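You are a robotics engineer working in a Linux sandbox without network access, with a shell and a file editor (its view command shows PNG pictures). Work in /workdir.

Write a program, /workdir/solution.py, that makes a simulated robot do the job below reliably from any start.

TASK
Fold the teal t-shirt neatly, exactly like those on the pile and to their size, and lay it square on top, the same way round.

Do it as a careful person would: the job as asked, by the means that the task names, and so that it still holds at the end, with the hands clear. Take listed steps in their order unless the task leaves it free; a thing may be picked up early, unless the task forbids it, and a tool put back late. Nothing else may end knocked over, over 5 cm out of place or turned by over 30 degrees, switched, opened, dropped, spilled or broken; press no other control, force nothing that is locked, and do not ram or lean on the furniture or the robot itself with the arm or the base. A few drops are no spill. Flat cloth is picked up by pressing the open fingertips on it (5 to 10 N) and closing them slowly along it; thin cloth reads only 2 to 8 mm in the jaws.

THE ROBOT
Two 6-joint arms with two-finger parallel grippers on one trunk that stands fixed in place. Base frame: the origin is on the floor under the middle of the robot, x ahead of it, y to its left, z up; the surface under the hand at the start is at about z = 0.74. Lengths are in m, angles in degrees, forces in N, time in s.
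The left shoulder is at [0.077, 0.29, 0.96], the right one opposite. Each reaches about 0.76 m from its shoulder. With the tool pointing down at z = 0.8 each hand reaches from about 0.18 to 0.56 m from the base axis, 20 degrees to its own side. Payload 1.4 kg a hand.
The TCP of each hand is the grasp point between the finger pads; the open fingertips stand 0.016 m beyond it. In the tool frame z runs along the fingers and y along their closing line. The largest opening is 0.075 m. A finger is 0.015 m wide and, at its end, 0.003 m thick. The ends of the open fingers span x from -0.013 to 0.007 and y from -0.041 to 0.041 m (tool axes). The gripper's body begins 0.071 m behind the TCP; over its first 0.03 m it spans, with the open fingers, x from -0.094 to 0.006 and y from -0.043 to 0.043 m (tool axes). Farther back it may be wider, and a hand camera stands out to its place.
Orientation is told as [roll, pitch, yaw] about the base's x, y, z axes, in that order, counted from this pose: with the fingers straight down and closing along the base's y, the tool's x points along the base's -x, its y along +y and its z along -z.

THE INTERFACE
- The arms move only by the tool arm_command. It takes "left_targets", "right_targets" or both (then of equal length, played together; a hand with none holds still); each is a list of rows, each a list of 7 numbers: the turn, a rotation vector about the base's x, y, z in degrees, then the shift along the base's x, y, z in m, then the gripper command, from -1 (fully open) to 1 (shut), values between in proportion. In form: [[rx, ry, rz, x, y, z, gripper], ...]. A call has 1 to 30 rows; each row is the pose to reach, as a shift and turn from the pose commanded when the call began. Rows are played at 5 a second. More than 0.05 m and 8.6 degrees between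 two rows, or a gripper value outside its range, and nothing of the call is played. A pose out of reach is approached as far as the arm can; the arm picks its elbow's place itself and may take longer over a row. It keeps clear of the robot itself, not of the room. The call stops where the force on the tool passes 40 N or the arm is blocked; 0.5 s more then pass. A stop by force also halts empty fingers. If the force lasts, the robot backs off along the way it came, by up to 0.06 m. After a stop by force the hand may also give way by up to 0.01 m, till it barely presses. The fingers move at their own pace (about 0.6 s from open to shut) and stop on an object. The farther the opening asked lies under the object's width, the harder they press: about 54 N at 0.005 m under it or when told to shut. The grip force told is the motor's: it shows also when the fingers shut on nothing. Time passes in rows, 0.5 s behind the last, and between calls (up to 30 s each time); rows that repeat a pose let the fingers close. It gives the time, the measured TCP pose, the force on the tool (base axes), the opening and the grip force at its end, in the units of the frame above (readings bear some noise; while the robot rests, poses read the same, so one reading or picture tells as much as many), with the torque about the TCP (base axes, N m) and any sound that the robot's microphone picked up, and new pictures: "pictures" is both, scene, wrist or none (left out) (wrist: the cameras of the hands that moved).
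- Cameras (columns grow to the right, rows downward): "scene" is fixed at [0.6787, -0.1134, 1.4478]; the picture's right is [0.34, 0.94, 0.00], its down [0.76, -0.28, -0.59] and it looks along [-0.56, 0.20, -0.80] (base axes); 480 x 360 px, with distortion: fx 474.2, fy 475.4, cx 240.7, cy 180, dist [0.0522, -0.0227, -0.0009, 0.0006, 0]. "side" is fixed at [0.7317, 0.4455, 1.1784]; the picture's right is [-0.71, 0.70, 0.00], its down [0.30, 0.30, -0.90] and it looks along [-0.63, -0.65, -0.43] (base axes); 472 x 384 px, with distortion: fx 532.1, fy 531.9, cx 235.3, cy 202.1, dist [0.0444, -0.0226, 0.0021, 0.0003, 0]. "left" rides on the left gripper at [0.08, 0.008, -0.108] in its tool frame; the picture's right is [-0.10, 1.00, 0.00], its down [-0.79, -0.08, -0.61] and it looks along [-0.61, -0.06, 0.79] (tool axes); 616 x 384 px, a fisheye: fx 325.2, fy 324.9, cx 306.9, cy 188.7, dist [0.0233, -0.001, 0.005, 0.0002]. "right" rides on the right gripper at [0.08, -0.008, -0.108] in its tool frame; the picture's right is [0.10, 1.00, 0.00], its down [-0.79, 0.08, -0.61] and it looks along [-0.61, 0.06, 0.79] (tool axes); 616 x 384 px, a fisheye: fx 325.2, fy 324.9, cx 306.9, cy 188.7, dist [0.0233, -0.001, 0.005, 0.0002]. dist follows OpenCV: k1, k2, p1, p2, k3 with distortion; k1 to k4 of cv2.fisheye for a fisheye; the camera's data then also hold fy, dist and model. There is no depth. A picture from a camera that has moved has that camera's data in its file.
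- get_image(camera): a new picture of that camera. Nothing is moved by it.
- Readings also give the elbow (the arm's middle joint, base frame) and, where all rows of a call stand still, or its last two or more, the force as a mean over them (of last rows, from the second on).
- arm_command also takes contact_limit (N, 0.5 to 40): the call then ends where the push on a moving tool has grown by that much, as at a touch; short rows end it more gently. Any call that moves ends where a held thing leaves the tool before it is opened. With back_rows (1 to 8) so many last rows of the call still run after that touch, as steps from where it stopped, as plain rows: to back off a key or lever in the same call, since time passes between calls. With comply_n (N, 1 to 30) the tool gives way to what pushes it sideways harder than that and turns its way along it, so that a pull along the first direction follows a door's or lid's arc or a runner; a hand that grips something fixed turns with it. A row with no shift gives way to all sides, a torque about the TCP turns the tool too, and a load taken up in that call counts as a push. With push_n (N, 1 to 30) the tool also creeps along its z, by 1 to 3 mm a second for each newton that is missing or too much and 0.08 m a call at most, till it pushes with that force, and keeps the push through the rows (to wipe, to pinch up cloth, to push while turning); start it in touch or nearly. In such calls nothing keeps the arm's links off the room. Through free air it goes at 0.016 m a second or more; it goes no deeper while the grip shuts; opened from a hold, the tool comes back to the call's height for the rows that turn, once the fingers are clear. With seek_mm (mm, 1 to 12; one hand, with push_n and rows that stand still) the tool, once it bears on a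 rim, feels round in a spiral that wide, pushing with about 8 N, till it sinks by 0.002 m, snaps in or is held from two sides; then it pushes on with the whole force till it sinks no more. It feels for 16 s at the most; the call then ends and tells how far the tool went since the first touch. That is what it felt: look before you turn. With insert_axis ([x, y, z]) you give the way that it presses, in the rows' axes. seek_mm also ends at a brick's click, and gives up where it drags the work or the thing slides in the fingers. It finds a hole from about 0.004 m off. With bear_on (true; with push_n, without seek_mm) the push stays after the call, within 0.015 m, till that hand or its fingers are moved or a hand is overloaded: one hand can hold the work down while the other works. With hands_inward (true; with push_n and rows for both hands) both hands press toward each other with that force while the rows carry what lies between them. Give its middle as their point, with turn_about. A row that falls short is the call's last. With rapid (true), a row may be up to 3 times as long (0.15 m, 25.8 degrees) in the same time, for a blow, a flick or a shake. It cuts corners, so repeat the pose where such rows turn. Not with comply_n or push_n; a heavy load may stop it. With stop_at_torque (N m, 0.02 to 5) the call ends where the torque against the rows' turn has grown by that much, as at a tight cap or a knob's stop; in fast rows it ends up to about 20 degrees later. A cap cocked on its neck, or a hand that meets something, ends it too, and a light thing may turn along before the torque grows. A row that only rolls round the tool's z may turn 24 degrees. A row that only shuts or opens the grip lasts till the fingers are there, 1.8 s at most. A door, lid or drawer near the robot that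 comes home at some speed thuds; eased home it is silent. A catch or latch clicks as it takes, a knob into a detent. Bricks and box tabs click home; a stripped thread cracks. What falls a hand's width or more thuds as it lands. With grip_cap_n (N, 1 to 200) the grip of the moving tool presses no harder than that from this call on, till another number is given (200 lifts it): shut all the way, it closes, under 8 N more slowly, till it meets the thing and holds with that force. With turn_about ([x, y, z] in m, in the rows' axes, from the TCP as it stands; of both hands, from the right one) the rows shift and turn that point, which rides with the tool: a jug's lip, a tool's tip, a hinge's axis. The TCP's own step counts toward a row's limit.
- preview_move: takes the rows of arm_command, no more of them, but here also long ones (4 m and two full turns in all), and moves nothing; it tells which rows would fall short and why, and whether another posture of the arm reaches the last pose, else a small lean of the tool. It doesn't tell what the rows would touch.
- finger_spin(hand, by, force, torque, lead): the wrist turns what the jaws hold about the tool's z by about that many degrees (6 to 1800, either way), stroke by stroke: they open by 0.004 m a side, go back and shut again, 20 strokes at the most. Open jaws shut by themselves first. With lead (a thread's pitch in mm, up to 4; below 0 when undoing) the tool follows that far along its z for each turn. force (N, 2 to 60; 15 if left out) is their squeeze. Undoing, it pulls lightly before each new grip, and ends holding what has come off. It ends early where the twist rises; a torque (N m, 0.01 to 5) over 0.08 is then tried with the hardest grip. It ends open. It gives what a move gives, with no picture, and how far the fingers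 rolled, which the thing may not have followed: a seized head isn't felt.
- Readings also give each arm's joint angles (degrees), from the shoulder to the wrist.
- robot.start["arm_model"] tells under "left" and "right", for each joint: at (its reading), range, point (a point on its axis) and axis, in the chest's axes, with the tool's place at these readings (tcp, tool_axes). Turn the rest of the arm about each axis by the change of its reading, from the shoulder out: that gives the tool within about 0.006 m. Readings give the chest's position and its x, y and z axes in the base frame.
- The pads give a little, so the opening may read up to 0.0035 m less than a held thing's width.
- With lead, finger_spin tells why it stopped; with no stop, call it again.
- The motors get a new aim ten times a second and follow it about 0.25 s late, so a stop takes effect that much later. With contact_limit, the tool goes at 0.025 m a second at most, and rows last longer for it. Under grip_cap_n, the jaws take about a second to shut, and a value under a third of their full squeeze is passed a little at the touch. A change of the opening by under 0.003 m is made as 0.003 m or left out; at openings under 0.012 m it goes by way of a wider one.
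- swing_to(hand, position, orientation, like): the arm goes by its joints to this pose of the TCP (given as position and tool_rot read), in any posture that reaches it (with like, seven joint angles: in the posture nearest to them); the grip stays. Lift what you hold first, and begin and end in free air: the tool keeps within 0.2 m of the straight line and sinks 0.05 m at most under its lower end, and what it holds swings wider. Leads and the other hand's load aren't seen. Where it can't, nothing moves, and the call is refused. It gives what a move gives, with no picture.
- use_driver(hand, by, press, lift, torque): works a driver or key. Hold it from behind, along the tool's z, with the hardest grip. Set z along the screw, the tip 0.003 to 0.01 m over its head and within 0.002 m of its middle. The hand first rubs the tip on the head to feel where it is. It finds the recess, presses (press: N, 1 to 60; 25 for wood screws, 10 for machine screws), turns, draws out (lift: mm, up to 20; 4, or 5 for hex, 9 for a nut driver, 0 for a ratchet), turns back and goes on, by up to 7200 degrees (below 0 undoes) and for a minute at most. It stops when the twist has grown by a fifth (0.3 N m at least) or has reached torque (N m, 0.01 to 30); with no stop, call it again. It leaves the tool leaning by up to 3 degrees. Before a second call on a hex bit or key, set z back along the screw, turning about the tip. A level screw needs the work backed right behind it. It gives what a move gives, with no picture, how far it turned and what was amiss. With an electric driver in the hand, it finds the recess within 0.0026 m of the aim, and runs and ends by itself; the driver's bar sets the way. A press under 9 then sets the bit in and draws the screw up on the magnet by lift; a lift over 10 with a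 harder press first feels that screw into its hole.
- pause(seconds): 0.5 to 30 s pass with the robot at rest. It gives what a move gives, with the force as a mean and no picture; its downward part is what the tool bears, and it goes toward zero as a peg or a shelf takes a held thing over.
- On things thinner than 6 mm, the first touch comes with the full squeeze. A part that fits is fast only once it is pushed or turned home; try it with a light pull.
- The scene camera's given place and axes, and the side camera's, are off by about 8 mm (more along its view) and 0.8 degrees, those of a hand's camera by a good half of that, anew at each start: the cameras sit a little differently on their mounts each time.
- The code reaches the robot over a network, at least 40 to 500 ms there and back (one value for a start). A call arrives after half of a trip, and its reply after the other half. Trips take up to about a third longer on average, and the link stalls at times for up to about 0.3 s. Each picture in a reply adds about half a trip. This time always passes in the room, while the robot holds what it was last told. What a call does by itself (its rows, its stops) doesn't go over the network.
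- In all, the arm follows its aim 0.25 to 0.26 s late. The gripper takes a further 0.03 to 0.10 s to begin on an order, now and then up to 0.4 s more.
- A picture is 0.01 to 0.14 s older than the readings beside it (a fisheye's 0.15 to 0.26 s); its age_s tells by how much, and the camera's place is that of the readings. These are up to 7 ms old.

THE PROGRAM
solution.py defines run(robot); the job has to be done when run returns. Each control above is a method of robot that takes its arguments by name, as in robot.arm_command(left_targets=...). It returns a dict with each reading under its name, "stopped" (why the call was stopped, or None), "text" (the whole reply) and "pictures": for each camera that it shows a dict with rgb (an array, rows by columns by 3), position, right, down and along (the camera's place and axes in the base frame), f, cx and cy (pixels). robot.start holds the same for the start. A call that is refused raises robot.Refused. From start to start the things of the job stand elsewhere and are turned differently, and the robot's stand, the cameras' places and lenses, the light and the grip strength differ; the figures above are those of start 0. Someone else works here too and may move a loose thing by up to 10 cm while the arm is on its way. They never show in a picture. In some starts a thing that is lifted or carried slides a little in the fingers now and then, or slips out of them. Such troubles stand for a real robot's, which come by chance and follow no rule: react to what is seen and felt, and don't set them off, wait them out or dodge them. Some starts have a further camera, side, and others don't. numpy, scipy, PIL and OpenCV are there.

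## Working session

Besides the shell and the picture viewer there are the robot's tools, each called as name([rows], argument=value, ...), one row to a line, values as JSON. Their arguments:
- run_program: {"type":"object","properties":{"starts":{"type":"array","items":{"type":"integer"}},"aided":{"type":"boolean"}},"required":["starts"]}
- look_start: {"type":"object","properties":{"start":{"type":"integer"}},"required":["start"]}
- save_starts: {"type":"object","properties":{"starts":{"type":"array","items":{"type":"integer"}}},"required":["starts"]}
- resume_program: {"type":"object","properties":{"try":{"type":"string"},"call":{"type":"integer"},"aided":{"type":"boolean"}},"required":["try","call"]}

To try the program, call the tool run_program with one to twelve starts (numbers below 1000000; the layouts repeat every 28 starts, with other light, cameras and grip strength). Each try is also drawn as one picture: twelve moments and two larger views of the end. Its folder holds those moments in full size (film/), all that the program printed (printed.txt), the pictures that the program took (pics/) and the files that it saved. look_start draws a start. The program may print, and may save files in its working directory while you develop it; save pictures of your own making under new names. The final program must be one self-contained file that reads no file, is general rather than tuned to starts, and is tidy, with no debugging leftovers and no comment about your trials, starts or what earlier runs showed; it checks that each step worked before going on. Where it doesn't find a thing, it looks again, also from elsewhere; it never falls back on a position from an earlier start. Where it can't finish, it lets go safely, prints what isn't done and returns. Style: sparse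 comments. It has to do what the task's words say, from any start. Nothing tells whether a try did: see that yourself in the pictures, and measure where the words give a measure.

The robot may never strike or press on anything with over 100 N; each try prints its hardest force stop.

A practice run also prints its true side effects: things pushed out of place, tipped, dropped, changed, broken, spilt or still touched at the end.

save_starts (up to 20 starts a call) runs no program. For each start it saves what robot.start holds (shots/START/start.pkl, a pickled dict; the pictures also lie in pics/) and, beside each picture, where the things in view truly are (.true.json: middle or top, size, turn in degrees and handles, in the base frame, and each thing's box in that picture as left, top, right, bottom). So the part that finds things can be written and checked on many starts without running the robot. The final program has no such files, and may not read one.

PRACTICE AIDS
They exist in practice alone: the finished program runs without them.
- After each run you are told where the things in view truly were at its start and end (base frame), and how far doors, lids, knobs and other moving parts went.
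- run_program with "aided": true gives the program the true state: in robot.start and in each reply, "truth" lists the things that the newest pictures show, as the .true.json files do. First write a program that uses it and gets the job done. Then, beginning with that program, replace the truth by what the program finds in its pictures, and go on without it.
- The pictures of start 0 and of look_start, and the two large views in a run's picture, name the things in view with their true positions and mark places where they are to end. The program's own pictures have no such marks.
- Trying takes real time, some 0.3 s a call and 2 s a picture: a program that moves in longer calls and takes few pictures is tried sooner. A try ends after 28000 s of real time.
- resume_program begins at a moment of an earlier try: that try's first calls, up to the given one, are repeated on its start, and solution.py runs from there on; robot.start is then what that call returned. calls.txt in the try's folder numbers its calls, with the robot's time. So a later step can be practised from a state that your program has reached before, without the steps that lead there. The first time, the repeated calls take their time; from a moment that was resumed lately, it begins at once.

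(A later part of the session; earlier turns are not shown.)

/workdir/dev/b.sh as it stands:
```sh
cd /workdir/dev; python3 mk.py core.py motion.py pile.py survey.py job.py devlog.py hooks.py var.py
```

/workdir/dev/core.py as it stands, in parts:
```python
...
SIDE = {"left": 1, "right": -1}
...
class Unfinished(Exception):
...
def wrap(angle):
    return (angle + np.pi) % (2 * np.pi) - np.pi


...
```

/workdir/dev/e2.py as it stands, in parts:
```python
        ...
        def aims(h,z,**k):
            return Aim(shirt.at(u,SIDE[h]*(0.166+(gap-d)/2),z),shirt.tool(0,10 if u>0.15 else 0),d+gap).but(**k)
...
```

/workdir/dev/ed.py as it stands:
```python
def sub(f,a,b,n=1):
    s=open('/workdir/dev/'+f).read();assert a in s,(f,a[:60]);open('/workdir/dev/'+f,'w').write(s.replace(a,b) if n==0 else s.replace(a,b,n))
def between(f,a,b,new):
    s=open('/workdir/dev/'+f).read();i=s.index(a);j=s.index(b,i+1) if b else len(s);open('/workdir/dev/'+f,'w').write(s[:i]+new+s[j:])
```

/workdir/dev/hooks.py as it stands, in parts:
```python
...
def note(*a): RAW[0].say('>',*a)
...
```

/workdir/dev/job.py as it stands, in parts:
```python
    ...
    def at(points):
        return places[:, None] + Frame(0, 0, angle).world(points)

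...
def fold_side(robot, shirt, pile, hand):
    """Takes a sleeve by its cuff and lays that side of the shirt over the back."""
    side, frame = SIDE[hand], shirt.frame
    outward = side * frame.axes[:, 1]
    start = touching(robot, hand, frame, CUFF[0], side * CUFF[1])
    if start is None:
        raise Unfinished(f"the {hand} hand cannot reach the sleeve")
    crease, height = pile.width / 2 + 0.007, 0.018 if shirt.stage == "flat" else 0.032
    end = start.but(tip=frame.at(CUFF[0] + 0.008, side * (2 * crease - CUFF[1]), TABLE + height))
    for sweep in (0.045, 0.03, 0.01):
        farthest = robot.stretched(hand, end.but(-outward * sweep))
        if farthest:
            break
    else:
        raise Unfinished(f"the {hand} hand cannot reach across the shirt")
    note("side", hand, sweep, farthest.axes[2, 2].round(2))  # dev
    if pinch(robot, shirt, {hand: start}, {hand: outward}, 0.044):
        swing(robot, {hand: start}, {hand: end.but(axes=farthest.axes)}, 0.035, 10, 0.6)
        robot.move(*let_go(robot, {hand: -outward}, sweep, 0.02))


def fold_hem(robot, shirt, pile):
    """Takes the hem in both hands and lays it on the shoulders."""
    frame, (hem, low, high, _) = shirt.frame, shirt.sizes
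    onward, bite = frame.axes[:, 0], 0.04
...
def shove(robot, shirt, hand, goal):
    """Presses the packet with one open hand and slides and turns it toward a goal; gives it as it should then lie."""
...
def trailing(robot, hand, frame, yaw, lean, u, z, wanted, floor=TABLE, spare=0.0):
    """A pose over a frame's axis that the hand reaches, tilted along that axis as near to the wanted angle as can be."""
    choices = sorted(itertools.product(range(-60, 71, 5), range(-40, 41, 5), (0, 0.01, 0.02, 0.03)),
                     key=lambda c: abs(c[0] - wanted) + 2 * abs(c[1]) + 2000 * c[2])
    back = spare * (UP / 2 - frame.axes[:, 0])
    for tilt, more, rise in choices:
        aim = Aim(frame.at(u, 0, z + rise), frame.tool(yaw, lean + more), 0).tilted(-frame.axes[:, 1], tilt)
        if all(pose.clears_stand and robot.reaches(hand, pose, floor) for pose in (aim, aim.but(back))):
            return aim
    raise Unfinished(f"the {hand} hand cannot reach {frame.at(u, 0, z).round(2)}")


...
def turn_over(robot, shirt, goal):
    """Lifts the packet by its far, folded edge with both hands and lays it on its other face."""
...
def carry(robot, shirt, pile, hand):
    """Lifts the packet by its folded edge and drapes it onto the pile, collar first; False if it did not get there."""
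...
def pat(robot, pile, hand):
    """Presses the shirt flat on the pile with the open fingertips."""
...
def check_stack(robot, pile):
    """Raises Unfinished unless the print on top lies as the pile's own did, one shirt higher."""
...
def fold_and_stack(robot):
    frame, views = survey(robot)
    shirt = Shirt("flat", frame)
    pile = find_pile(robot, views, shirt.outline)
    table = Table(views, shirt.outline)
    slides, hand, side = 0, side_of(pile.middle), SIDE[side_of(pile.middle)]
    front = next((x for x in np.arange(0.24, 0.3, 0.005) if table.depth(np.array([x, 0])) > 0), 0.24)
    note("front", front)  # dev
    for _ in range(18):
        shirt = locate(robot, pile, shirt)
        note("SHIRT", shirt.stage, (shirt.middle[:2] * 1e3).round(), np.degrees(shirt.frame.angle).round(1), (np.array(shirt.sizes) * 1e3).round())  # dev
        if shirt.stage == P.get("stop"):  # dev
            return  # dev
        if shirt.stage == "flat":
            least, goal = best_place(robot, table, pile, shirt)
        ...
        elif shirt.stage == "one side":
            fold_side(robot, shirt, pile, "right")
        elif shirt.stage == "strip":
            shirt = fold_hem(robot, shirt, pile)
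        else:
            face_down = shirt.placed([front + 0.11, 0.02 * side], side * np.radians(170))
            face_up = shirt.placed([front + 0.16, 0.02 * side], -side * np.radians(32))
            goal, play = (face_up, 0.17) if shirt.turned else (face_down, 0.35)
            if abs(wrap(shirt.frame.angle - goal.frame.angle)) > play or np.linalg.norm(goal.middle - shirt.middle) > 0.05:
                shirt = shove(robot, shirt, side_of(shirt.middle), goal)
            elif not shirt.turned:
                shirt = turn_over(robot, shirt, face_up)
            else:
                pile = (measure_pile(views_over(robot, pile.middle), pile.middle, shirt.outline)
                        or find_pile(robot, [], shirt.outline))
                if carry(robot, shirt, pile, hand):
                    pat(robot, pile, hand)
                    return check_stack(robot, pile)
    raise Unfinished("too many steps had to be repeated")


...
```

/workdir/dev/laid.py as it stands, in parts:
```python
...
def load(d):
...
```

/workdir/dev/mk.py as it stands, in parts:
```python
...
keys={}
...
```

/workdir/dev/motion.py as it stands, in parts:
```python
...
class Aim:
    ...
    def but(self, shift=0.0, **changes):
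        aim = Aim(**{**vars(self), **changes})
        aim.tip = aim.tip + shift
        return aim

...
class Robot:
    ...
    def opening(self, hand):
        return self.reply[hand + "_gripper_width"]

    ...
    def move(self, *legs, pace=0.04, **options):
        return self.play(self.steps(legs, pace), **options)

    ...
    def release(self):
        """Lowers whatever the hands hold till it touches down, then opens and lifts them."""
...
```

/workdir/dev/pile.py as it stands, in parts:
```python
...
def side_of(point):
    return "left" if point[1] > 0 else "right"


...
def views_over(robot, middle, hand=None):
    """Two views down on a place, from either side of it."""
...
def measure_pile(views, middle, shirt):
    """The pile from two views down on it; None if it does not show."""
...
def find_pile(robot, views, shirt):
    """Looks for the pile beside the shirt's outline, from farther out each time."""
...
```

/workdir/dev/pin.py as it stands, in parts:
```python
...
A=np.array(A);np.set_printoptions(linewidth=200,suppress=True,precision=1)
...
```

```bash
cd /workdir/dev; cat >> pin.py <<'EOF'
print('run st l0 l1 r0 r1 o_hi s_hi down up end cuffL cuffR')
print(A[(A[:,3]<1.85)|(A[:,5]<1.85)])
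for nm,a,b,c in(('L',2,3,11),('R',4,5,12)):
  for lo,hi in((-1,.15),(.15,.45),(.45,.8),(.8,3)):
    k=(A[:,a]-A[:,b]>=lo)&(A[:,a]-A[:,b]<hi)&(A[:,b]>1.75)
    if k.any(): print(nm,'drop',lo,hi,k.sum(),A[k,6:].mean(0),A[k,6:].std(0))
EOF
python3 pin.py 036 037 038 039 040 041 042 043 044 045 047 048 049 050 053 | sed -n '/^run st/,$p'
```

```text
run st l0 l1 r0 r1 o_hi s_hi down up end cuffL cuffR
[[  37.    11.     3.1    3.1    2.3    1.3  -11.     4.    12.5   31.7   13.2  -49.5  -50.5]
 [  37.    16.     2.4    2.2    2.5    1.6    0.     4.     9.4   23.2   10.2  -11.5  -32.5]
 [  37.     2.     1.7    1.4    2.5    2.4   13.     5.    11.7   14.6   21.1    7.5   -4.5]
 [  38.    11.     4.3    4.3    1.6    1.4  -11.     1.     1.     2.7    8.2  -18.   -21. ]
 [  40.    16.     2.5    2.5    1.3    1.3   -0.5    1.5   -1.     0.3    2.6   -4.5  -35. ]
 [  40.     2.     1.8    1.8    2.2    2.2    9.5    2.5    3.3    4.    24.    26.5   -8. ]
 [  41.    14.     1.9    1.8    2.4    2.3   -1.     3.     2.9   -3.2  -15.2    2.5  -22. ]
 [  41.    20.     2.2    1.8    2.2    2.2    3.    -1.     0.1    1.2    7.    15.5    0. ]
 [  42.    17.     1.9    1.9    1.9    1.7   -2.5    0.    -0.9   -0.5   -5.7    0.    -7. ]
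 [  43.    16.     2.2    2.2    2.5    1.6    0.     1.     5.5   20.7   32.7   -1.   -26.5]
 [  43.    19.     2.4    2.4    2.1    1.8   -3.    -2.    -3.8  -12.7   -0.9  -11.     4.5]
 [  43.     2.     1.8    1.8    2.3    2.2    9.     3.     8.1   15.5    6.9   22.   -16.5]
 [  45.    16.     2.1    2.1    2.5    1.5    0.5    2.     7.5   21.    -0.6    0.   -18.5]
 [  45.     2.     1.7    1.6    2.2    2.2    7.5    1.    -7.4   -9.5    2.    10.    15.5]
 [  47.    11.     5.     5.     1.6    1.4   -6.5    7.5   20.5   23.7   23.8  -26.   -36. ]
 [  48.     3.     3.2    2.2    1.8    1.8    2.    -1.5   -2.4   -5.6   -2.2    6.5   13. ]
 [  49.    16.     2.4    2.2    2.5    1.5    0.     2.5    8.3   23.8   26.7   -6.5  -10. ]
 [  50.    16.     2.2    2.2    2.5    1.6    0.     2.5    5.1   18.9    5.4   -3.   -13. ]
 [  50.     2.     1.8    1.7    2.2    2.2    7.     1.5    4.    -3.8  -18.1   32.    13. ]
 [  53.  2020.     1.9    1.9    1.9    1.6    7.    10.    23.9   18.8   42.5   -4.   -17.5]]
L drop -1 0.15 122 [ 0.4  0.1  0.1  0.9  0.9  0.1 -2.6] [ 3.3  2.7  6.9 11.8 13.2 12.  12.7]
L drop 0.15 0.45 13 [-0.8 -1.5 -2.  -0.3 -5.  -7.4 -0.9] [ 2.3  3.   7.3 14.1 19.6  9.  12.1]
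L drop 0.8 3 4 [ 1.6 -2.4 -6.8 -8.7 -6.9 -0.4 10.6] [ 2.7  2.4 13.2 10.  10.   4.7 10. ]
R drop -1 0.15 101 [ 0.7 -0.5 -1.5 -2.2 -1.8  0.6  0.5] [ 3.2  2.6  6.7 10.9 12.8 11.8 10.5]
R drop 0.15 0.45 25 [ 0.7  0.5  1.5  2.7  0.7  1.4 -2.7] [ 3.2  2.7  7.2 11.2 15.9 10.1 12.5]
R drop 0.8 3 5 [ 1.  -0.2 -3.4  6.9  3.8 -0.1  3.8] [1.1 0.9 3.1 8.7 5.2 6.  5.6]
```

```bash
cd /workdir/dev; cat > /tmp/e.py <<'EOF'
from ed import *
sub('job.py','''0.035, 10, 0.6)
''','''0.035, 10, 0.6)
        if robot.opening(hand) < 0.00175:  # so thin a pinch holds only the cuff's edge and leaves the sleeve longer
            slack = min(0.02, sweep - 0.01)
            note("THIN", hand)  # dev
            robot.move({hand: robot.aims[hand].but(-outward * slack), "rows": 2})
            sweep -= slack
''')
EOF
PYTHONPATH=. python3 /tmp/e.py; sed -n '/^def fold_side/,/^def fold_hem/p' job.py; ./b.sh
```

```text
def fold_side(robot, shirt, pile, hand):
    """Takes a sleeve by its cuff and lays that side of the shirt over the back."""
    side, frame = SIDE[hand], shirt.frame
    outward = side * frame.axes[:, 1]
    start = touching(robot, hand, frame, CUFF[0], side * CUFF[1])
    if start is None:
        raise Unfinished(f"the {hand} hand cannot reach the sleeve")
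    crease, height = pile.width / 2 + 0.007, 0.018 if shirt.stage == "flat" else 0.032
    end = start.but(tip=frame.at(CUFF[0] + 0.008, side * (2 * crease - CUFF[1]), TABLE + height))
    for sweep in (0.045, 0.03, 0.01):
        farthest = robot.stretched(hand, end.but(-outward * sweep))
        if farthest:
            break
    else:
        raise Unfinished(f"the {hand} hand cannot reach across the shirt")
    note("side", hand, sweep, farthest.axes[2, 2].round(2))  # dev
    if pinch(robot, shirt, {hand: start}, {hand: outward}, 0.044):
        swing(robot, {hand: start}, {hand: end.but(axes=farthest.axes)}, 0.035, 10, 0.6)
        if robot.opening(hand) < 0.00175:  # so thin a pinch holds only the cuff's edge and leaves the sleeve longer
            slack = min(0.02, sweep - 0.01)
            note("THIN", hand)  # dev
            robot.move({hand: robot.aims[hand].but(-outward * slack), "rows": 2})
            sweep -= slack
        robot.move(*let_go(robot, {hand: -outward}, sweep, 0.02))


def fold_hem(robot, shirt, pile):
46 keys
```

run_program(starts=[11,16,2,2020,2032,2027,2018,39,44,30], aided=true)

```text
start 11: the program ran to its end; ended at 293 s after 107 calls; force stops 0; side effects: none; picture: runs/054_start11/film.png
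truly, at the start (base frame, m): teal t-shirt middle [0.457, 0.138, 0.742], its own corners (two of the hem, then the upper outer ends) [[0.275, -0.081, 0.742], [0.191, 0.241, 0.742], [0.504, 0.412, 0.743], [0.632, -0.077, 0.743]], the middle of its top edge [0.653, 0.19, 0.742], 100% lying open; folded teal t-shirt middle [0.4, -0.312, 0.792], turned -107.0 degrees; folded teal t-shirt middle [0.408, -0.32, 0.771], turned -106.0 degrees; folded teal t-shirt middle [0.404, -0.312, 0.75], turned -108.0 degrees
truly, at the end (base frame, m): teal t-shirt middle [0.394, -0.311, 0.814], its own corners (two of the hem, then the upper outer ends) [[0.487, -0.344, 0.818], [0.473, -0.359, 0.816], [0.441, -0.293, 0.815], [0.43, -0.377, 0.812]], the middle of its top edge [0.497, -0.347, 0.817], 26% lying open; folded teal t-shirt middle [0.399, -0.312, 0.792], turned -107.0 degrees; folded teal t-shirt middle [0.408, -0.32, 0.771], turned -106.0 degrees; folded teal t-shirt middle [0.403, -0.311, 0.75], turned -108.0 degrees

start 16: the program ran to its end; ended at 306 s after 107 calls; force stops 0; side effects: none; picture: runs/054_start16/film.png
truly, at the start (base frame, m): teal t-shirt middle [0.574, 0.123, 0.742], its own corners (two of the hem, then the upper outer ends) [[0.373, -0.08, 0.742], [0.318, 0.249, 0.742], [0.646, 0.391, 0.743], [0.729, -0.107, 0.743]], the middle of its top edge [0.774, 0.156, 0.742], 100% lying open; folded teal t-shirt middle [0.559, -0.318, 0.792], turned -67.0 degrees
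truly, at the end (base frame, m): teal t-shirt middle [0.549, -0.319, 0.815], its own corners (two of the hem, then the upper outer ends) [[0.623, -0.265, 0.812], [0.643, -0.295, 0.817], [0.584, -0.296, 0.821], [0.623, -0.338, 0.814]], the middle of its top edge [0.648, -0.275, 0.804], 27% lying open; folded teal t-shirt middle [0.556, -0.319, 0.792], turned -66.0 degrees; folded teal t-shirt middle [0.569, -0.32, 0.771], turned -66.0 degrees; folded teal t-shirt middle [0.562, -0.315, 0.75], turned -68.0 degrees

start 2: the program ran to its end; ended at 345 s after 114 calls; force stops 0; side effects: none; picture: runs/054_start2/film.png
truly, at the start (base frame, m): teal t-shirt middle [0.555, 0.153, 0.742], its own corners (two of the hem, then the upper outer ends) [[0.351, -0.046, 0.742], [0.301, 0.283, 0.742], [0.631, 0.419, 0.743], [0.706, -0.08, 0.743]], the middle of its top edge [0.756, 0.183, 0.742], 100% lying open; folded teal t-shirt middle [0.562, -0.273, 0.792], turned -106.0 degrees; folded teal t-shirt middle [0.571, -0.281, 0.771], turned -105.0 degrees; folded teal t-shirt middle [0.566, -0.273, 0.75], turned -107.0 degrees
truly, at the end (base frame, m): teal t-shirt middle [0.553, -0.27, 0.814], its own corners (two of the hem, then the upper outer ends) [[0.647, -0.295, 0.817], [0.645, -0.324, 0.813], [0.599, -0.265, 0.816], [0.578, -0.34, 0.813]], the middle of its top edge [0.66, -0.288, 0.824], 26% lying open; folded teal t-shirt middle [0.562, -0.272, 0.792], turned -106.0 degrees; folded teal t-shirt middle [0.571, -0.281, 0.771], turned -105.0 degrees; folded teal t-shirt middle [0.566, -0.273, 0.75], turned -107.0 degrees

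start 2020: the program ran to its end; ended at 288 s after 106 calls; force stops 0; side effects: none; picture: runs/054_start2020/film.png
truly, at the start (base frame, m): teal t-shirt middle [0.507, 0.106, 0.742], its own corners (two of the hem, then the upper outer ends) [[0.258, -0.033, 0.742], [0.296, 0.298, 0.742], [0.65, 0.344, 0.743], [0.592, -0.158, 0.743]], the middle of its top edge [0.709, 0.083, 0.742], 100% lying open; folded teal t-shirt middle [0.398, -0.348, 0.792], turned -78.0 degrees; folded teal t-shirt middle [0.41, -0.343, 0.771], turned -77.0 degrees; folded teal t-shirt middle [0.403, -0.338, 0.75], turned -79.0 degrees
truly, at the end (base frame, m): teal t-shirt middle [0.387, -0.353, 0.814], its own corners (two of the hem, then the upper outer ends) [[0.473, -0.314, 0.814], [0.494, -0.35, 0.811], [0.434, -0.3, 0.816], [0.434, -0.387, 0.812]], the middle of its top edge [0.496, -0.343, 0.81], 28% lying open; folded teal t-shirt middle [0.397, -0.348, 0.792], turned -78.0 degrees; folded teal t-shirt middle [0.41, -0.343, 0.771], turned -77.0 degrees; folded teal t-shirt middle [0.403, -0.338, 0.75], turned -79.0 degrees

start 2032: the program ran to its end; ended at 306 s after 106 calls; force stops 0; side effects: none; picture: runs/054_start2032/film.png
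truly, at the start (base frame, m): teal t-shirt middle [0.574, 0.123, 0.742], its own corners (two of the hem, then the upper outer ends) [[0.373, -0.08, 0.742], [0.318, 0.249, 0.742], [0.646, 0.391, 0.743], [0.729, -0.107, 0.743]], the middle of its top edge [0.774, 0.156, 0.742], 100% lying open; folded teal t-shirt middle [0.559, -0.318, 0.792], turned -67.0 degrees
truly, at the end (base frame, m): teal t-shirt middle [0.549, -0.311, 0.814], its own corners (two of the hem, then the upper outer ends) [[0.621, -0.242, 0.814], [0.646, -0.287, 0.812], [0.6, -0.255, 0.823], [0.606, -0.322, 0.815]], the middle of its top edge [0.652, -0.268, 0.807], 29% lying open; folded teal t-shirt middle [0.557, -0.319, 0.792], turned -67.0 degrees; folded teal t-shirt middle [0.569, -0.32, 0.771], turned -66.0 degrees; folded teal t-shirt middle [0.562, -0.315, 0.75], turned -68.0 degrees

start 2027: the program ran to its end; ended at 316 s after 107 calls; force stops 0; side effects: none; picture: runs/054_start2027/film.png
truly, at the start (base frame, m): teal t-shirt middle [0.457, 0.139, 0.742], its own corners (two of the hem, then the upper outer ends) [[0.275, -0.081, 0.742], [0.191, 0.241, 0.742], [0.504, 0.412, 0.743], [0.632, -0.076, 0.743]], the middle of its top edge [0.653, 0.19, 0.742], 100% lying open; folded teal t-shirt middle [0.4, -0.312, 0.792], turned -107.0 degrees; folded teal t-shirt middle [0.408, -0.32, 0.771], turned -106.0 degrees; folded teal t-shirt middle [0.404, -0.311, 0.75], turned -108.0 degrees
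truly, at the end (base frame, m): teal t-shirt middle [0.39, -0.306, 0.815], its own corners (two of the hem, then the upper outer ends) [[0.472, -0.311, 0.809], [0.471, -0.354, 0.809], [0.461, -0.272, 0.819], [0.427, -0.376, 0.811]], the middle of its top edge [0.491, -0.335, 0.804], 26% lying open; folded teal t-shirt middle [0.4, -0.312, 0.792], turned -107.0 degrees; folded teal t-shirt middle [0.408, -0.32, 0.771], turned -106.0 degrees; folded teal t-shirt middle [0.404, -0.311, 0.75], turned -108.0 degrees

start 2018: the program ran to its end; ended at 302 s after 107 calls; force stops 0; side effects: none; picture: runs/054_start2018/film.png
truly, at the start (base frame, m): teal t-shirt middle [0.555, 0.153, 0.742], its own corners (two of the hem, then the upper outer ends) [[0.351, -0.046, 0.742], [0.301, 0.283, 0.742], [0.631, 0.419, 0.743], [0.706, -0.08, 0.743]], the middle of its top edge [0.756, 0.183, 0.742], 100% lying open; folded teal t-shirt middle [0.562, -0.273, 0.792], turned -106.0 degrees; folded teal t-shirt middle [0.571, -0.281, 0.771], turned -105.0 degrees; folded teal t-shirt middle [0.566, -0.273, 0.75], turned -107.0 degrees
truly, at the end (base frame, m): teal t-shirt middle [0.549, -0.273, 0.815], its own corners (two of the hem, then the upper outer ends) [[0.649, -0.291, 0.812], [0.636, -0.313, 0.808], [0.592, -0.268, 0.818], [0.582, -0.341, 0.814]], the middle of its top edge [0.657, -0.295, 0.811], 26% lying open; folded teal t-shirt middle [0.562, -0.273, 0.792], turned -106.0 degrees; folded teal t-shirt middle [0.571, -0.281, 0.771], turned -105.0 degrees; folded teal t-shirt middle [0.566, -0.273, 0.75], turned -107.0 degrees

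start 39: the program ran to its end; ended at 347 s after 107 calls; force stops 0; side effects: none; picture: runs/054_start39/film.png
truly, at the start (base frame, m): teal t-shirt middle [0.457, 0.138, 0.742], its own corners (two of the hem, then the upper outer ends) [[0.275, -0.081, 0.742], [0.191, 0.241, 0.742], [0.504, 0.412, 0.743], [0.632, -0.077, 0.743]], the middle of its top edge [0.653, 0.19, 0.742], 100% lying open; folded teal t-shirt middle [0.4, -0.312, 0.792], turned -107.0 degrees; folded teal t-shirt middle [0.408, -0.32, 0.771], turned -106.0 degrees; folded teal t-shirt middle [0.404, -0.312, 0.75], turned -108.0 degrees
truly, at the end (base frame, m): teal t-shirt middle [0.386, -0.307, 0.815], its own corners (two of the hem, then the upper outer ends) [[0.476, -0.318, 0.819], [0.476, -0.327, 0.806], [0.445, -0.303, 0.821], [0.416, -0.376, 0.808]], the middle of its top edge [0.491, -0.336, 0.813], 25% lying open; folded teal t-shirt middle [0.4, -0.312, 0.792], turned -107.0 degrees; folded teal t-shirt middle [0.408, -0.32, 0.771], turned -106.0 degrees; folded teal t-shirt middle [0.404, -0.312, 0.75], turned -108.0 degrees

start 44: the program ran to its end; ended at 186 s after 75 calls; force stops 0; side effects: none; picture: runs/054_start44/film.png
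truly, at the start (base frame, m): teal t-shirt middle [0.574, 0.123, 0.742], its own corners (two of the hem, then the upper outer ends) [[0.373, -0.08, 0.742], [0.318, 0.249, 0.742], [0.646, 0.391, 0.743], [0.729, -0.107, 0.743]], the middle of its top edge [0.774, 0.156, 0.742], 100% lying open; folded teal t-shirt middle [0.559, -0.318, 0.792], turned -67.0 degrees
truly, at the end (base frame, m): teal t-shirt middle [0.377, -0.023, 0.753], its own corners (two of the hem, then the upper outer ends) [[0.295, -0.057, 0.764], [0.321, -0.106, 0.77], [0.358, -0.034, 0.752], [0.385, -0.081, 0.759]], the middle of its top edge [0.275, -0.078, 0.742], 26% lying open; folded teal t-shirt middle [0.559, -0.318, 0.792], turned -67.0 degrees; folded teal t-shirt middle [0.569, -0.32, 0.771], turned -66.0 degrees; folded teal t-shirt middle [0.562, -0.315, 0.75], turned -68.0 degrees
<run_path>.Unfinished: the folded shirt lies out of reach

start 30: the program ran to its end; ended at 319 s after 114 calls; force stops 0; side effects: none; picture: runs/054_start30/film.png
truly, at the start (base frame, m): teal t-shirt middle [0.555, 0.153, 0.742], its own corners (two of the hem, then the upper outer ends) [[0.351, -0.046, 0.742], [0.301, 0.283, 0.742], [0.631, 0.419, 0.743], [0.706, -0.08, 0.743]], the middle of its top edge [0.756, 0.183, 0.742], 100% lying open; folded teal t-shirt middle [0.562, -0.273, 0.792], turned -106.0 degrees; folded teal t-shirt middle [0.571, -0.281, 0.771], turned -105.0 degrees; folded teal t-shirt middle [0.566, -0.273, 0.75], turned -107.0 degrees
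truly, at the end (base frame, m): teal t-shirt middle [0.556, -0.265, 0.817], its own corners (two of the hem, then the upper outer ends) [[0.654, -0.276, 0.814], [0.609, -0.318, 0.806], [0.619, -0.242, 0.826], [0.618, -0.318, 0.806]], the middle of its top edge [0.666, -0.285, 0.812], 27% lying open; folded teal t-shirt middle [0.562, -0.273, 0.792], turned -106.0 degrees; folded teal t-shirt middle [0.571, -0.281, 0.771], turned -105.0 degrees; folded teal t-shirt middle [0.566, -0.273, 0.75], turned -107.0 degrees
```

```bash
cd /workdir/dev; python3 score.py 054; python3 wid.py 054; grep -c THIN ../runs/054_*/trace.txt; tail -60 ../runs/054_start44/trace.txt | cut -c1-170; grep "SHIRT\|shove\|pick\|front" ../runs/054_start44/trace.txt
```

```text
   2 neck  99  12 hd   1 pr   0 wid 154 190 over   4  -4 fold -107 hem  -5 th 31 dr -3. 1.2 off 0.009 [-0.  1.] 
  11 neck 104  -5 hd  -2 pr  -2 wid 155 194 over   0   6 fold -107 hem -10 th 29 dr -0. -4.3 off 0.007 [-1. -0.] 
  16 neck 102   3 hd   2 pr   2 wid 153 182 over   6 -14 fold -109 hem -13 th 34 dr -1. 3.7 off 0.006 [-3.  0.] 
  30 neck 103  17 hd   5 pr   2 wid 153 189 over  16 -16 fold -114 hem -14 th 39 dr 5. -4.3 off 0.011  
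  39 neck  94   4 hd   3 pr   4 wid 143 176 over  -2 -12 fold -123 hem -17 th 33 dr 3. -4.7 off 0.018  
44 Unfinished: the folded shirt lies out of reach
2018 neck  97   5 hd   1 pr   2 wid 158 188 over   0   0 fold -110 hem  -8 th 32 dr -2. -1.7 off 0.008  
2020 neck  98 -16 hd  -3 pr  -4 wid 170 205 over  -2  18 fold -108 hem  -4 th 29 dr 5. -1.9 off 0.024 [-1.  0.] 
2027 neck  94   5 hd   1 pr   0 wid 144 184 over   0  -6 fold -116 hem -14 th 31 dr -3. -2.1 off 0.003  
2032 neck 107  10 hd   1 pr   2 wid 172 211 over  20   2 fold -109 hem -13 th 31 dr -3. 0.8 off 0.009 [-2. -0.] 
mean neck  99.8  3.9 hd  1.1 pr  0.7 wid 155 191 over   4  -2 fold -111 hem -10 th 32
sd   neck   4.3  9.1 hd  2.3 pr  2.3 wid   9  10 over   7   9 fold    5 hem   4 th  2
   2 163 169 194 | 157 176 196 | 145 172 193 | 154 190 191
  11 167 171 206 | 155 176 202 | 138 189 201 | 154 193 194
  16 166 163 209 | 155 183 197 | 150 185 203 | 153 183 205
  30 165 173 206 | 157 184 204 | 141 179 202 | 154 190 197
  39 153 164 201 | 147 176 193 | 133 171 195 | 145 178 199
  44 164 169 208 | nan nan nan | nan nan nan | nan nan nan
2018 165 167 200 | 158 178 196 | 144 187 199 | 158 188 198
2020 175 189 195 | 162 186 190 | 155 200 192 | 171 205 192
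2027 154 173 209 | 148 173 203 | 135 175 201 | 144 184 206
2032 176 181 202 | 166 189 202 | 163 197 199 | 173 212 191
mean 165 172 203 | 156 180 198 | 145 184 198 | 156 191 197
 std   7   8   5 |   6   5   5 |   9  10   4 |   9  10   5
../runs/054_start11/trace.txt:0
../runs/054_start16/trace.txt:1
../runs/054_start2/trace.txt:0
../runs/054_start2018/trace.txt:0
../runs/054_start2020/trace.txt:0
../runs/054_start2027/trace.txt:0
../runs/054_start2032/trace.txt:0
../runs/054_start30/trace.txt:0
../runs/054_start39/trace.txt:0
../runs/054_start44/trace.txt:0
> still 0.0
#50 arm_command t=111.8 wall 11  | r n12 [0.609, -0.116, 0.751] F[-9, -6, 6] w3.3 g11
#51 arm_command t=114.9 wall 19  | r n12 [0.607, 0.13, 0.768] F[-6, -5, 4] w3.0 g11
#52 arm_command t=117.2 wall 18  | r n8 [0.604, 0.168, 0.844] F[6, 6, -1] w20.4 g0
#53 arm_command t=121.3 wall 3  | r n17 [0.462, -0.089, 0.977] F[6, 4, 2] w74.7 g0
#54 arm_command t=124.2 wall 3  | l n11 [0.464, 0.298, 0.994] F[-6, 0, -3] w75.0 g0 | r n11 [0.462, -0.089, 0.977] F[3, 2, 0] w74.7 g0
#55 arm_command t=125.3 wall 3  | l n2 [0.465, 0.298, 0.994] F[-3, 2, -1] w75.0 g0 | r n2 [0.462, -0.089, 0.977] F[3, 3, 1] w74.7 g0
> stages [('one side', 379), ('strip', 0), ('packet', 244)]
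> TRUE strip 0.774 [[12, -6], [21, 64], [341, -5], [340, 46], [435, -8]]
> SHIRT strip [496. 104.] 2.3 [ 5. 77. 85. -3.]
#56 arm_command t=128.8 wall 3  | l n10 [0.299, 0.158, 0.834] F[2, -1, 0] w54.0 g0 | r n10 [0.303, 0.015, 0.818] F[3, 2, 0] w53.7 g0
#57 arm_command t=129.9 wall 3  | l n2 [0.298, 0.158, 0.834] F[2, -1, 0] w54.0 g0 | r n2 [0.303, 0.015, 0.818] F[3, 2, 0] w53.7 g0
> still 0.0
#58 arm_command t=133.2 wall 21  | l n12 [0.314, 0.158, 0.766] F[-3, 0, 8] w3.9 g54 | r n12 [0.321, 0.017, 0.754] F[-3, -2, 7] w3.3 g49
#59 arm_command t=136.9 wall 29  | l n15 [0.624, 0.179, 0.798] F[-7, 1, 0] w3.9 g54 | r n15 [0.626, 0.031, 0.764] F[-3, -1, 2] w3.0 g49
#60 arm_command t=139.2 wall 15  | l n8 [0.657, 0.182, 0.864] F[-2, 0, -1] w30.0 g0 | r n8 [0.658, 0.027, 0.831] F[-2, -1, 0] w30.0 g0
#61 arm_command t=143.2 wall 6  | r n16 [0.32, -0.297, 0.986] F[3, -1, 2] w75.0 g0
#62 arm_command t=145.2 wall 1  | l n6 [0.602, 0.124, 0.979] F[-1, 1, -1] w75.0 g0
#63 arm_command t=146.3 wall 2  | l n2 [0.601, 0.124, 0.979] F[2, 0, -2] w75.0 g0
#64 arm_command t=152.0 wall 3  | l n24 [0.588, 0.092, 0.985] F[4, -1, 0] w75.0 g0
#65 arm_command t=153.1 wall 2  | l n2 [0.588, 0.092, 0.985] F[3, -1, 1] w75.0 g0
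> stages [('strip', 252), ('packet', 0)]
> ink 0.0
> TRUE packet 0.789 [[411, -4], [396, 65], [340, -1], [339, 54], [436, -5]]
> ink 0.0
> SHIRT packet [595. 103.] 1.8 [218.  79.  82.  -2.]
> shove [360. -20. 740.] -172.0 [23, 12, 6, 0, 0, 0, 0]
#66 arm_command t=158.0 wall 3  | l n7 [0.591, 0.096, 0.844] F[7, -2, 0] w75.0 g0
#67 arm_command t=159.1 wall 2  | l n2 [0.59, 0.096, 0.843] F[4, -2, 1] w75.0 g0
> still 0.0
#68 arm_command t=163.3 wall 30  | l n17 [0.516, 0.056, 0.771] F[9, -4, 3] w75.0 g0
#69 arm_command t=167.2 wall 44  | l n16 [0.363, -0.027, 0.77] F[1, 1, 4] w75.0 g0
#70 arm_command t=168.6 wall 9  | l n4 [0.36, -0.028, 0.855] F[1, -1, -2] w75.0 g0
#71 arm_command t=173.2 wall 3  | l n19 [0.322, 0.298, 0.988] F[4, 0, 2] w75.0 g0
#72 arm_command t=177.7 wall 3  | r n18 [0.372, -0.048, 0.975] F[2, 2, 1] w75.0 g0
#73 arm_command t=178.8 wall 1  | r n2 [0.372, -0.048, 0.975] F[0, -1, 0] w75.0 g0
#74 arm_command t=184.3 wall 3  | r n24 [0.352, -0.016, 0.976] F[-1, 0, 0] w75.0 g0
#75 arm_command t=185.4 wall 2  | r n2 [0.352, -0.016, 0.976] F[2, 2, 1] w75.0 g0
> stages [('strip', 38), ('packet', 0)]
> ink 0.0
> TRUE packet 0.786 [[401, -13], [403, 42], [335, -2], [335, 52], [429, -5]]
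> ink 0.0
> SHIRT packet [371. -29.] -150.4 [215.  82.  83.  -4.]
> pick left 10 33
Traceback (most recent call last):
  File "solution.py", line 1279, in run
    try: experiment(raw)
         ~~~~~~~~~~^^^^^
  File "solution.py", line 1329, in experiment
    try: fold_and_stack(robot)
         ~~~~~~~~~~~~~~^^^^^^^
  File "solution.py", line 1215, in fold_and_stack
    shirt = turn_over(robot, shirt, face_up)
  File "solution.py", line 1109, in turn_over
    if not (take_edge(robot, shirt, frames, {hand: 90 * side for hand, side in SIDE.items()}, 0.06, 33, 10)
            ~~~~~~~~~^^^^^^^^^^^^^^^^^^^^^^^^^^^^^^^^^^^^^^^^^^^^^^^^^^^^^^^^^^^^^^^^^^^^^^^^^^^^^^^^^^^^^^
  File "solution.py", line 1066, in take_edge
    raise Unfinished("the folded shirt lies out of reach")
<run_path>.Unfinished: the folded shirt lies out of reach

> front 0.25
> SHIRT flat [556. 121.] 9.9 []
> SHIRT flat [494. 101.] 2.9 []
> SHIRT one side [494. 111.] 4.0 [75. 88.]
> SHIRT strip [496. 104.] 2.3 [ 5. 77. 85. -3.]
> SHIRT packet [595. 103.] 1.8 [218.  79.  82.  -2.]
> shove [360. -20. 740.] -172.0 [23, 12, 6, 0, 0, 0, 0]
> SHIRT packet [371. -29.] -150.4 [215.  82.  83.  -4.]
> pick left 10 33
```

```bash
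cd /workdir/dev; grep -n "class Unfinished" -A3 core.py; cat b.sh; sed -n 1,60p hooks.py; ls; ls ../shots | head -50; python3 - <<'EOF'
import pickle
e=pickle.load(open('/workdir/runs/054_start44/errors.pkl','rb'));print(type(e),e)
L=pickle.load(open('/workdir/runs/054_start44/log.pkl','rb'));print(L[0][0],L[0][1],L[0][2].keys())
EOF
```

```text
29:class Unfinished(Exception):
30-    pass
31-
32-
cd /workdir/dev; python3 mk.py core.py motion.py pile.py survey.py job.py devlog.py hooks.py var.py

P={};RAW=[];SHOTS={}
def note(*a): RAW[0].say('>',*a)
def rect(view,frame,z,u0,u1,half,res=0.00125,lines=()):
    g=frame.grid(np.arange(u1,u0,-res),np.arange(half,-half,-res),z);im=view.sample(view.rgb,g).astype(np.uint8)[:,:,::-1].copy()
    for l in lines: cv2.polylines(im,[np.int32(np.c_[half-l[:,1],u1-l[:,0]]/res)],True,(0,0,255),1)
    return im
def picture(views,shirt,frame):
    st=shirt.stage if shirt else 'none';f=shirt.frame if shirt else frame;z=shirt.level+0.004*(1+2*(st=='packet')) if shirt else CLOTH;L=[shirt.shape] if shirt else []
    u0,half={'packet':(0.16,0.14),'strip':(-0.04,0.14)}.get(st,(-0.04,0.3));res=0.001 if st=='packet' else 0.0016
    a,b=(rect(v,f,z,u0,0.47,half,res,L) for v in views);k=a.shape[1]//2;im=np.hstack([a[:,:k],b[:,k:]]) if st!='packet' else a
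    if st=='packet': st=('up' if shirt.face_up(views) else 'packet')
    SHOTS[st+('+' if st in SHOTS else '')]=im;t=RAW[0].truth()
    if t and st in('strip','packet','up'): note('TRUE',st,t['top_z'],(f.local(np.array(t['own_corners']+[t['neck']]))*1e3).round().astype(int).tolist())
def eye(robot,h,p,target,lean):
    p=np.array(p);return robot.near(h,Aim(p,turn(np.arctan2(*(target-p)[1::-1])*UP)@orientation(0,-lean,0)))
def snapu(robot,h,name):
    r=robot.robot.get_image(camera=h);SHOTS[name]=r['pictures'][h]['rgb'][::-1,::-1,::-1][60:,128:488].copy()
def spy(robot,hand,frame,name):
    if not P.get('spy'): return True
    r=robot.robot.get_image(camera=hand);t=RAW[0].truth();w=robot.where(hand);L=lambda p:(frame.local(np.array(p))*1e3).round().astype(int).tolist()
    c=frame.local(np.array(t['corners']))*1e3;z=np.array(t['corners'])[:,2];o=np.argsort(c[:,0]-(1e4*z if name=='hang' else 0));a,b=(c[k][np.argsort(c[k][:,1])] for k in(o[:2],o[2:]))
    note('SPY',name,'tip',L(w.tip),'w',round(robot.opening(hand)*1e3,1),'c',L(t['centre']),'neck',L(t['neck']),'fold',a.mean(0).round(),'sh',b.mean(0).round(),'rot',[int(np.degrees(np.arctan2(k[0,0]-k[1,0],k[1,1]-k[0,1])).round()) for k in(a,b)],'wid',[int(k[1,1]-k[0,1]) for k in(a,b)])
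    return True
def ending(robot,pile,views):
    h=side_of(pile.middle)
    B=[box(*pile.size)];SHOTS['end']=np.hstack([rect(v,pile.frame,pile.top+0.02,-0.05,0.26,0.14,0.001,B) for v in views[:P.get('nv',1)]])
    m=pile.middle;robot.fly({h:robot.near(h,Aim([0.3,-0.5,1.05],TOOL_DOWN))})
    robot.fly({'left':eye(robot,'left',[m[0]+0.02,max(m[1]+0.24,-0.17),0.87],m,42)});snapu(robot,'left','side')
    t=RAW[0].truth()
    if t:
        p=max([t for _,_,r in RAW[0].log for t in r.get('truth') or [] if t['name'].startswith('folded')][::-1],key=lambda t:t['centre'][2])
        f=Frame(*p['centre'][:2],np.radians(p['yaw']+90));L=lambda k:(f.local(np.array(t[k]))*1e3).round().astype(int).tolist()
        note('PILEF',pile.frame.origin[:2].tolist(),pile.frame.angle,pile.size.tolist(),pile.top);note('PILE err',(f.local(pile.middle)*1e3).round(),np.degrees(wrap(pile.frame.angle-f.angle)).round(1),(pile.size*1e3).round(),round(pile.top,3))
        note('TRUE end top',t['top_z'],'c',L('centre'),'neck',L('neck'),'cor',L('corners'),'own',L('own_corners'),t['lies_open'],'moved',(f.local(np.array(max([t for t in RAW[0].start['truth']+RAW[0].log[17][2].get('truth',[]) if t['name'].startswith('folded')],key=lambda t:t['centre'][2])['centre']))*-1e3).round())
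def state(robot,pile,name):
    v=views_over(robot,pile.middle+0.02*UP);t=RAW[0].truth();L=lambda k:(pile.frame.local(np.array(t[k]))*1e3).round().astype(int).tolist()
    SHOTS[name]=rect(v[1],pile.frame,pile.top+0.02,-0.05,0.26,0.14,0.001,[box(*pile.size)]);c=np.array(L('corners'));o=np.argsort(c[:,0])
    note('STATE',name,'top',round(t['top_z']*1e3-802),'mid z',round(t['centre'][2]*1e3-802),L('centre'),L('neck'),'w',[int(abs(c[k[0],1]-c[k[1],1])) for k in(o[:2],o[2:])],'len',int(c[o[2:],0].mean()-c[o[:2],0].mean()),t['lies_open'])
    robot.travel({'right':robot.near('right',Aim(pile.frame.at(.1,0,pile.top+.1),pile.frame.tool(0,0)))})
def sheet():
    ims=[SHOTS[k] for k in P.get('show') or ('strip','packet','packet+','up','up+','ready','end','side') if k in SHOTS]
    if ims: cv2.imwrite('sheet.png',np.hstack([cv2.resize(i,(int(i.shape[1]*260/i.shape[0]),260),interpolation=cv2.INTER_AREA) for i in ims]))
def experiment(raw):
    RAW.append(raw);P.update(VARIANTS.get(None,{}));P.update(VARIANTS.get(number(raw),{}))
    robot=Robot(raw)
    try: fold_and_stack(robot)
    finally: sheet();_pickle.dump([(h,a.errors) for h,a in robot.arms.items()],open('errors.pkl','wb'))
acc.py
acc2.py
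along.py
alt.py
b.sh
base0.py
cam.py
common.py
core.py
devlog.py
drag.py
e1.py
e10.py
e11.py
e12.py
e13.py
e2.py
e3.py
e4.py
e5.py
e6.py
e7.py
e8.py
e9.py
ed.py
end.sh
ends.py
final.py
grid.py
gw.py
hem.py
hooks.py
hts.py
job.py
kin.py
laid.py
lib.py
meas.py
mk.py
motion.py
old
one.py
ori.py
pile.py
piles.txt
pin.py
pnp.pkl
pred.py
raw.py
reach.py
reg.py
replay.py
sc.py
score.py
sd.py
seg.py
sheets.py
show.sh
side.py
sizes.py
skew.py
st.py
stg.py
survey.py
sw.py
t1.py
t10.py
t11.py
t12.py
t2.py
t3.py
t4.py
t5.py
t6.py
t7.py
t8.py
t9.py
un.py
var.py
wid.py
0
1
10
101
11
12
129
13
14
15
157
16
17
18
185
19
2
20
21
213
22
23
24
241
25
26
269
27
29
297
3
30
31
32
325
353
36
37
4
45
5
6
7
73
8
9
<class 'list'> [('left', array([ 5.83676036e-03,  1.34498194e-02, -3.08218664e-05,  5.29426328e-02,
        2.63309429e-02,  1.24973780e-02,  1.15240699e-02, -6.66568361e-04,
       -2.14240249e-03, -6.41178112e-03, -1.25375831e-02, -4.75862699e-03,
       -1.42150512e-03,  3.16835120e-03, -5.35881989e-04])), ('right', array([ 0.01073981, -0.00280498,  0.00497021, -0.06495174,  0.01400637,
       -0.0536974 , -0.01152407,  0.00066657,  0.00158603, -0.00028611,
       -0.01194258, -0.01119746,  0.00315365, -0.00385812, -0.01151551]))]
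start {} dict_keys(['stopped', 'text', 't', 'left_position', 'left_tool_rot', 'left_contact_force', 'left_wrist_torque', 'left_gripper_width', 'left_grip_force', 'left_joint angles', 'left_elbow', 'right_position', 'right_tool_rot', 'right_contact_force', 'right_wrist_torque', 'right_gripper_width', 'right_grip_force', 'right_joint angles', 'right_elbow', 'chest position', 'chest axes', 'truth', 'pictures', 'arm_model'])
```

```bash
cd /workdir/dev; cat > /tmp/e.py <<'EOF'
from ed import *
sub('core.py','''class Unfinished(Exception):
    pass
''','''class Unfinished(Exception):
    pass


class OutOfReach(Unfinished):
    pass
''')
sub('job.py','''        else:
            raise Unfinished("the folded shirt lies out of reach")
        wide[hand]''','''        else:
            raise OutOfReach(f"the {hand} hand cannot reach the folded edge")
        wide[hand]''')
sub('job.py','''raise Unfinished(f"the {hand} hand cannot reach {frame.at(u, 0, z).round(2)}")''','''raise OutOfReach(f"the {hand} hand cannot reach {frame.at(u, 0, z).round(2)}")''')
between('job.py','''            if abs(wrap(shirt.frame.angle - goal.frame.angle)) > play''','''    raise Unfinished("too many''','''            if awkward or abs(wrap(shirt.frame.angle - goal.frame.angle)) > play or np.linalg.norm(goal.middle - shirt.middle) > 0.05:
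                shirt, awkward = shove(robot, shirt, side_of(shirt.middle), goal), False
                continue
            try:
                if not shirt.turned:
                    shirt = turn_over(robot, shirt, face_up)
                    continue
                pile = (measure_pile(views_over(robot, pile.middle), pile.middle, shirt.outline)
                        or find_pile(robot, [], shirt.outline))
                if carry(robot, shirt, pile, hand):
                    pat(robot, pile, hand)
                    return check_stack(robot, pile)
            except OutOfReach:
                note("AWKWARD")  # dev
                robot.release()
                awkward = True
''')
sub('job.py','''    slides, hand, side = 0, side_of(pile.middle), SIDE[side_of(pile.middle)]
''','''    hand, slides, awkward = side_of(pile.middle), 0, False
    side = SIDE[hand]
''')
EOF
PYTHONPATH=. python3 /tmp/e.py; sed -n '/^def fold_and_stack/,$p' job.py; cat ed.py
```

```text
def fold_and_stack(robot):
    frame, views = survey(robot)
    shirt = Shirt("flat", frame)
    pile = find_pile(robot, views, shirt.outline)
    table = Table(views, shirt.outline)
    hand, slides, awkward = side_of(pile.middle), 0, False
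    side = SIDE[hand]
    front = next((x for x in np.arange(0.24, 0.3, 0.005) if table.depth(np.array([x, 0])) > 0), 0.24)
    note("front", front)  # dev
    for _ in range(18):
        shirt = locate(robot, pile, shirt)
        note("SHIRT", shirt.stage, (shirt.middle[:2] * 1e3).round(), np.degrees(shirt.frame.angle).round(1), (np.array(shirt.sizes) * 1e3).round())  # dev
        if shirt.stage == P.get("stop"):  # dev
            return  # dev
        if shirt.stage == "flat":
            least, goal = best_place(robot, table, pile, shirt)
            if slides < 3 and strain(robot, table, pile, shirt.frame.origin[None, :2], shirt.frame.angle, 0.012)[0] > least + 0.015:
                if slide(robot, shirt, goal):
                    shirt, slides = Shirt("flat", goal), slides + 1
            else:
                fold_side(robot, shirt, pile, "left")
        elif shirt.stage == "one side":
            fold_side(robot, shirt, pile, "right")
        elif shirt.stage == "strip":
            shirt = fold_hem(robot, shirt, pile)
        else:
            face_down = shirt.placed([front + 0.11, 0.02 * side], side * np.radians(170))
            face_up = shirt.placed([front + 0.16, 0.02 * side], -side * np.radians(32))
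            goal, play = (face_up, 0.17) if shirt.turned else (face_down, 0.35)
            if awkward or abs(wrap(shirt.frame.angle - goal.frame.angle)) > play or np.linalg.norm(goal.middle - shirt.middle) > 0.05:
                shirt, awkward = shove(robot, shirt, side_of(shirt.middle), goal), False
                continue
            try:
                if not shirt.turned:
                    shirt = turn_over(robot, shirt, face_up)
                    continue
                pile = (measure_pile(views_over(robot, pile.middle), pile.middle, shirt.outline)
                        or find_pile(robot, [], shirt.outline))
                if carry(robot, shirt, pile, hand):
                    pat(robot, pile, hand)
                    return check_stack(robot, pile)
            except OutOfReach:
                note("AWKWARD")  # dev
                robot.release()
                awkward = True
    raise Unfinished("too many steps had to be repeated")


def run(robot):
    hands = Robot(robot)
    try:
        fold_and_stack(hands)
        print("The t-shirt lies folded on the pile.")
    except (Unfinished, robot.Refused) as trouble:
        print(f"The t-shirt is not folded and stacked as asked: {trouble}")
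    try:
        hands.release()
        hands.travel({hand: resting(hand) for hand in HANDS})
    except (Unfinished, robot.Refused) as trouble:
        print(f"The hands are not back at rest: {trouble}")
def sub(f,a,b,n=1):
    s=open('/workdir/dev/'+f).read();assert a in s,(f,a[:60]);open('/workdir/dev/'+f,'w').write(s.replace(a,b) if n==0 else s.replace(a,b,n))
def between(f,a,b,new):
    s=open('/workdir/dev/'+f).read();i=s.index(a);j=s.index(b,i+1) if b else len(s);open('/workdir/dev/'+f,'w').write(s[:i]+new+s[j:])
```

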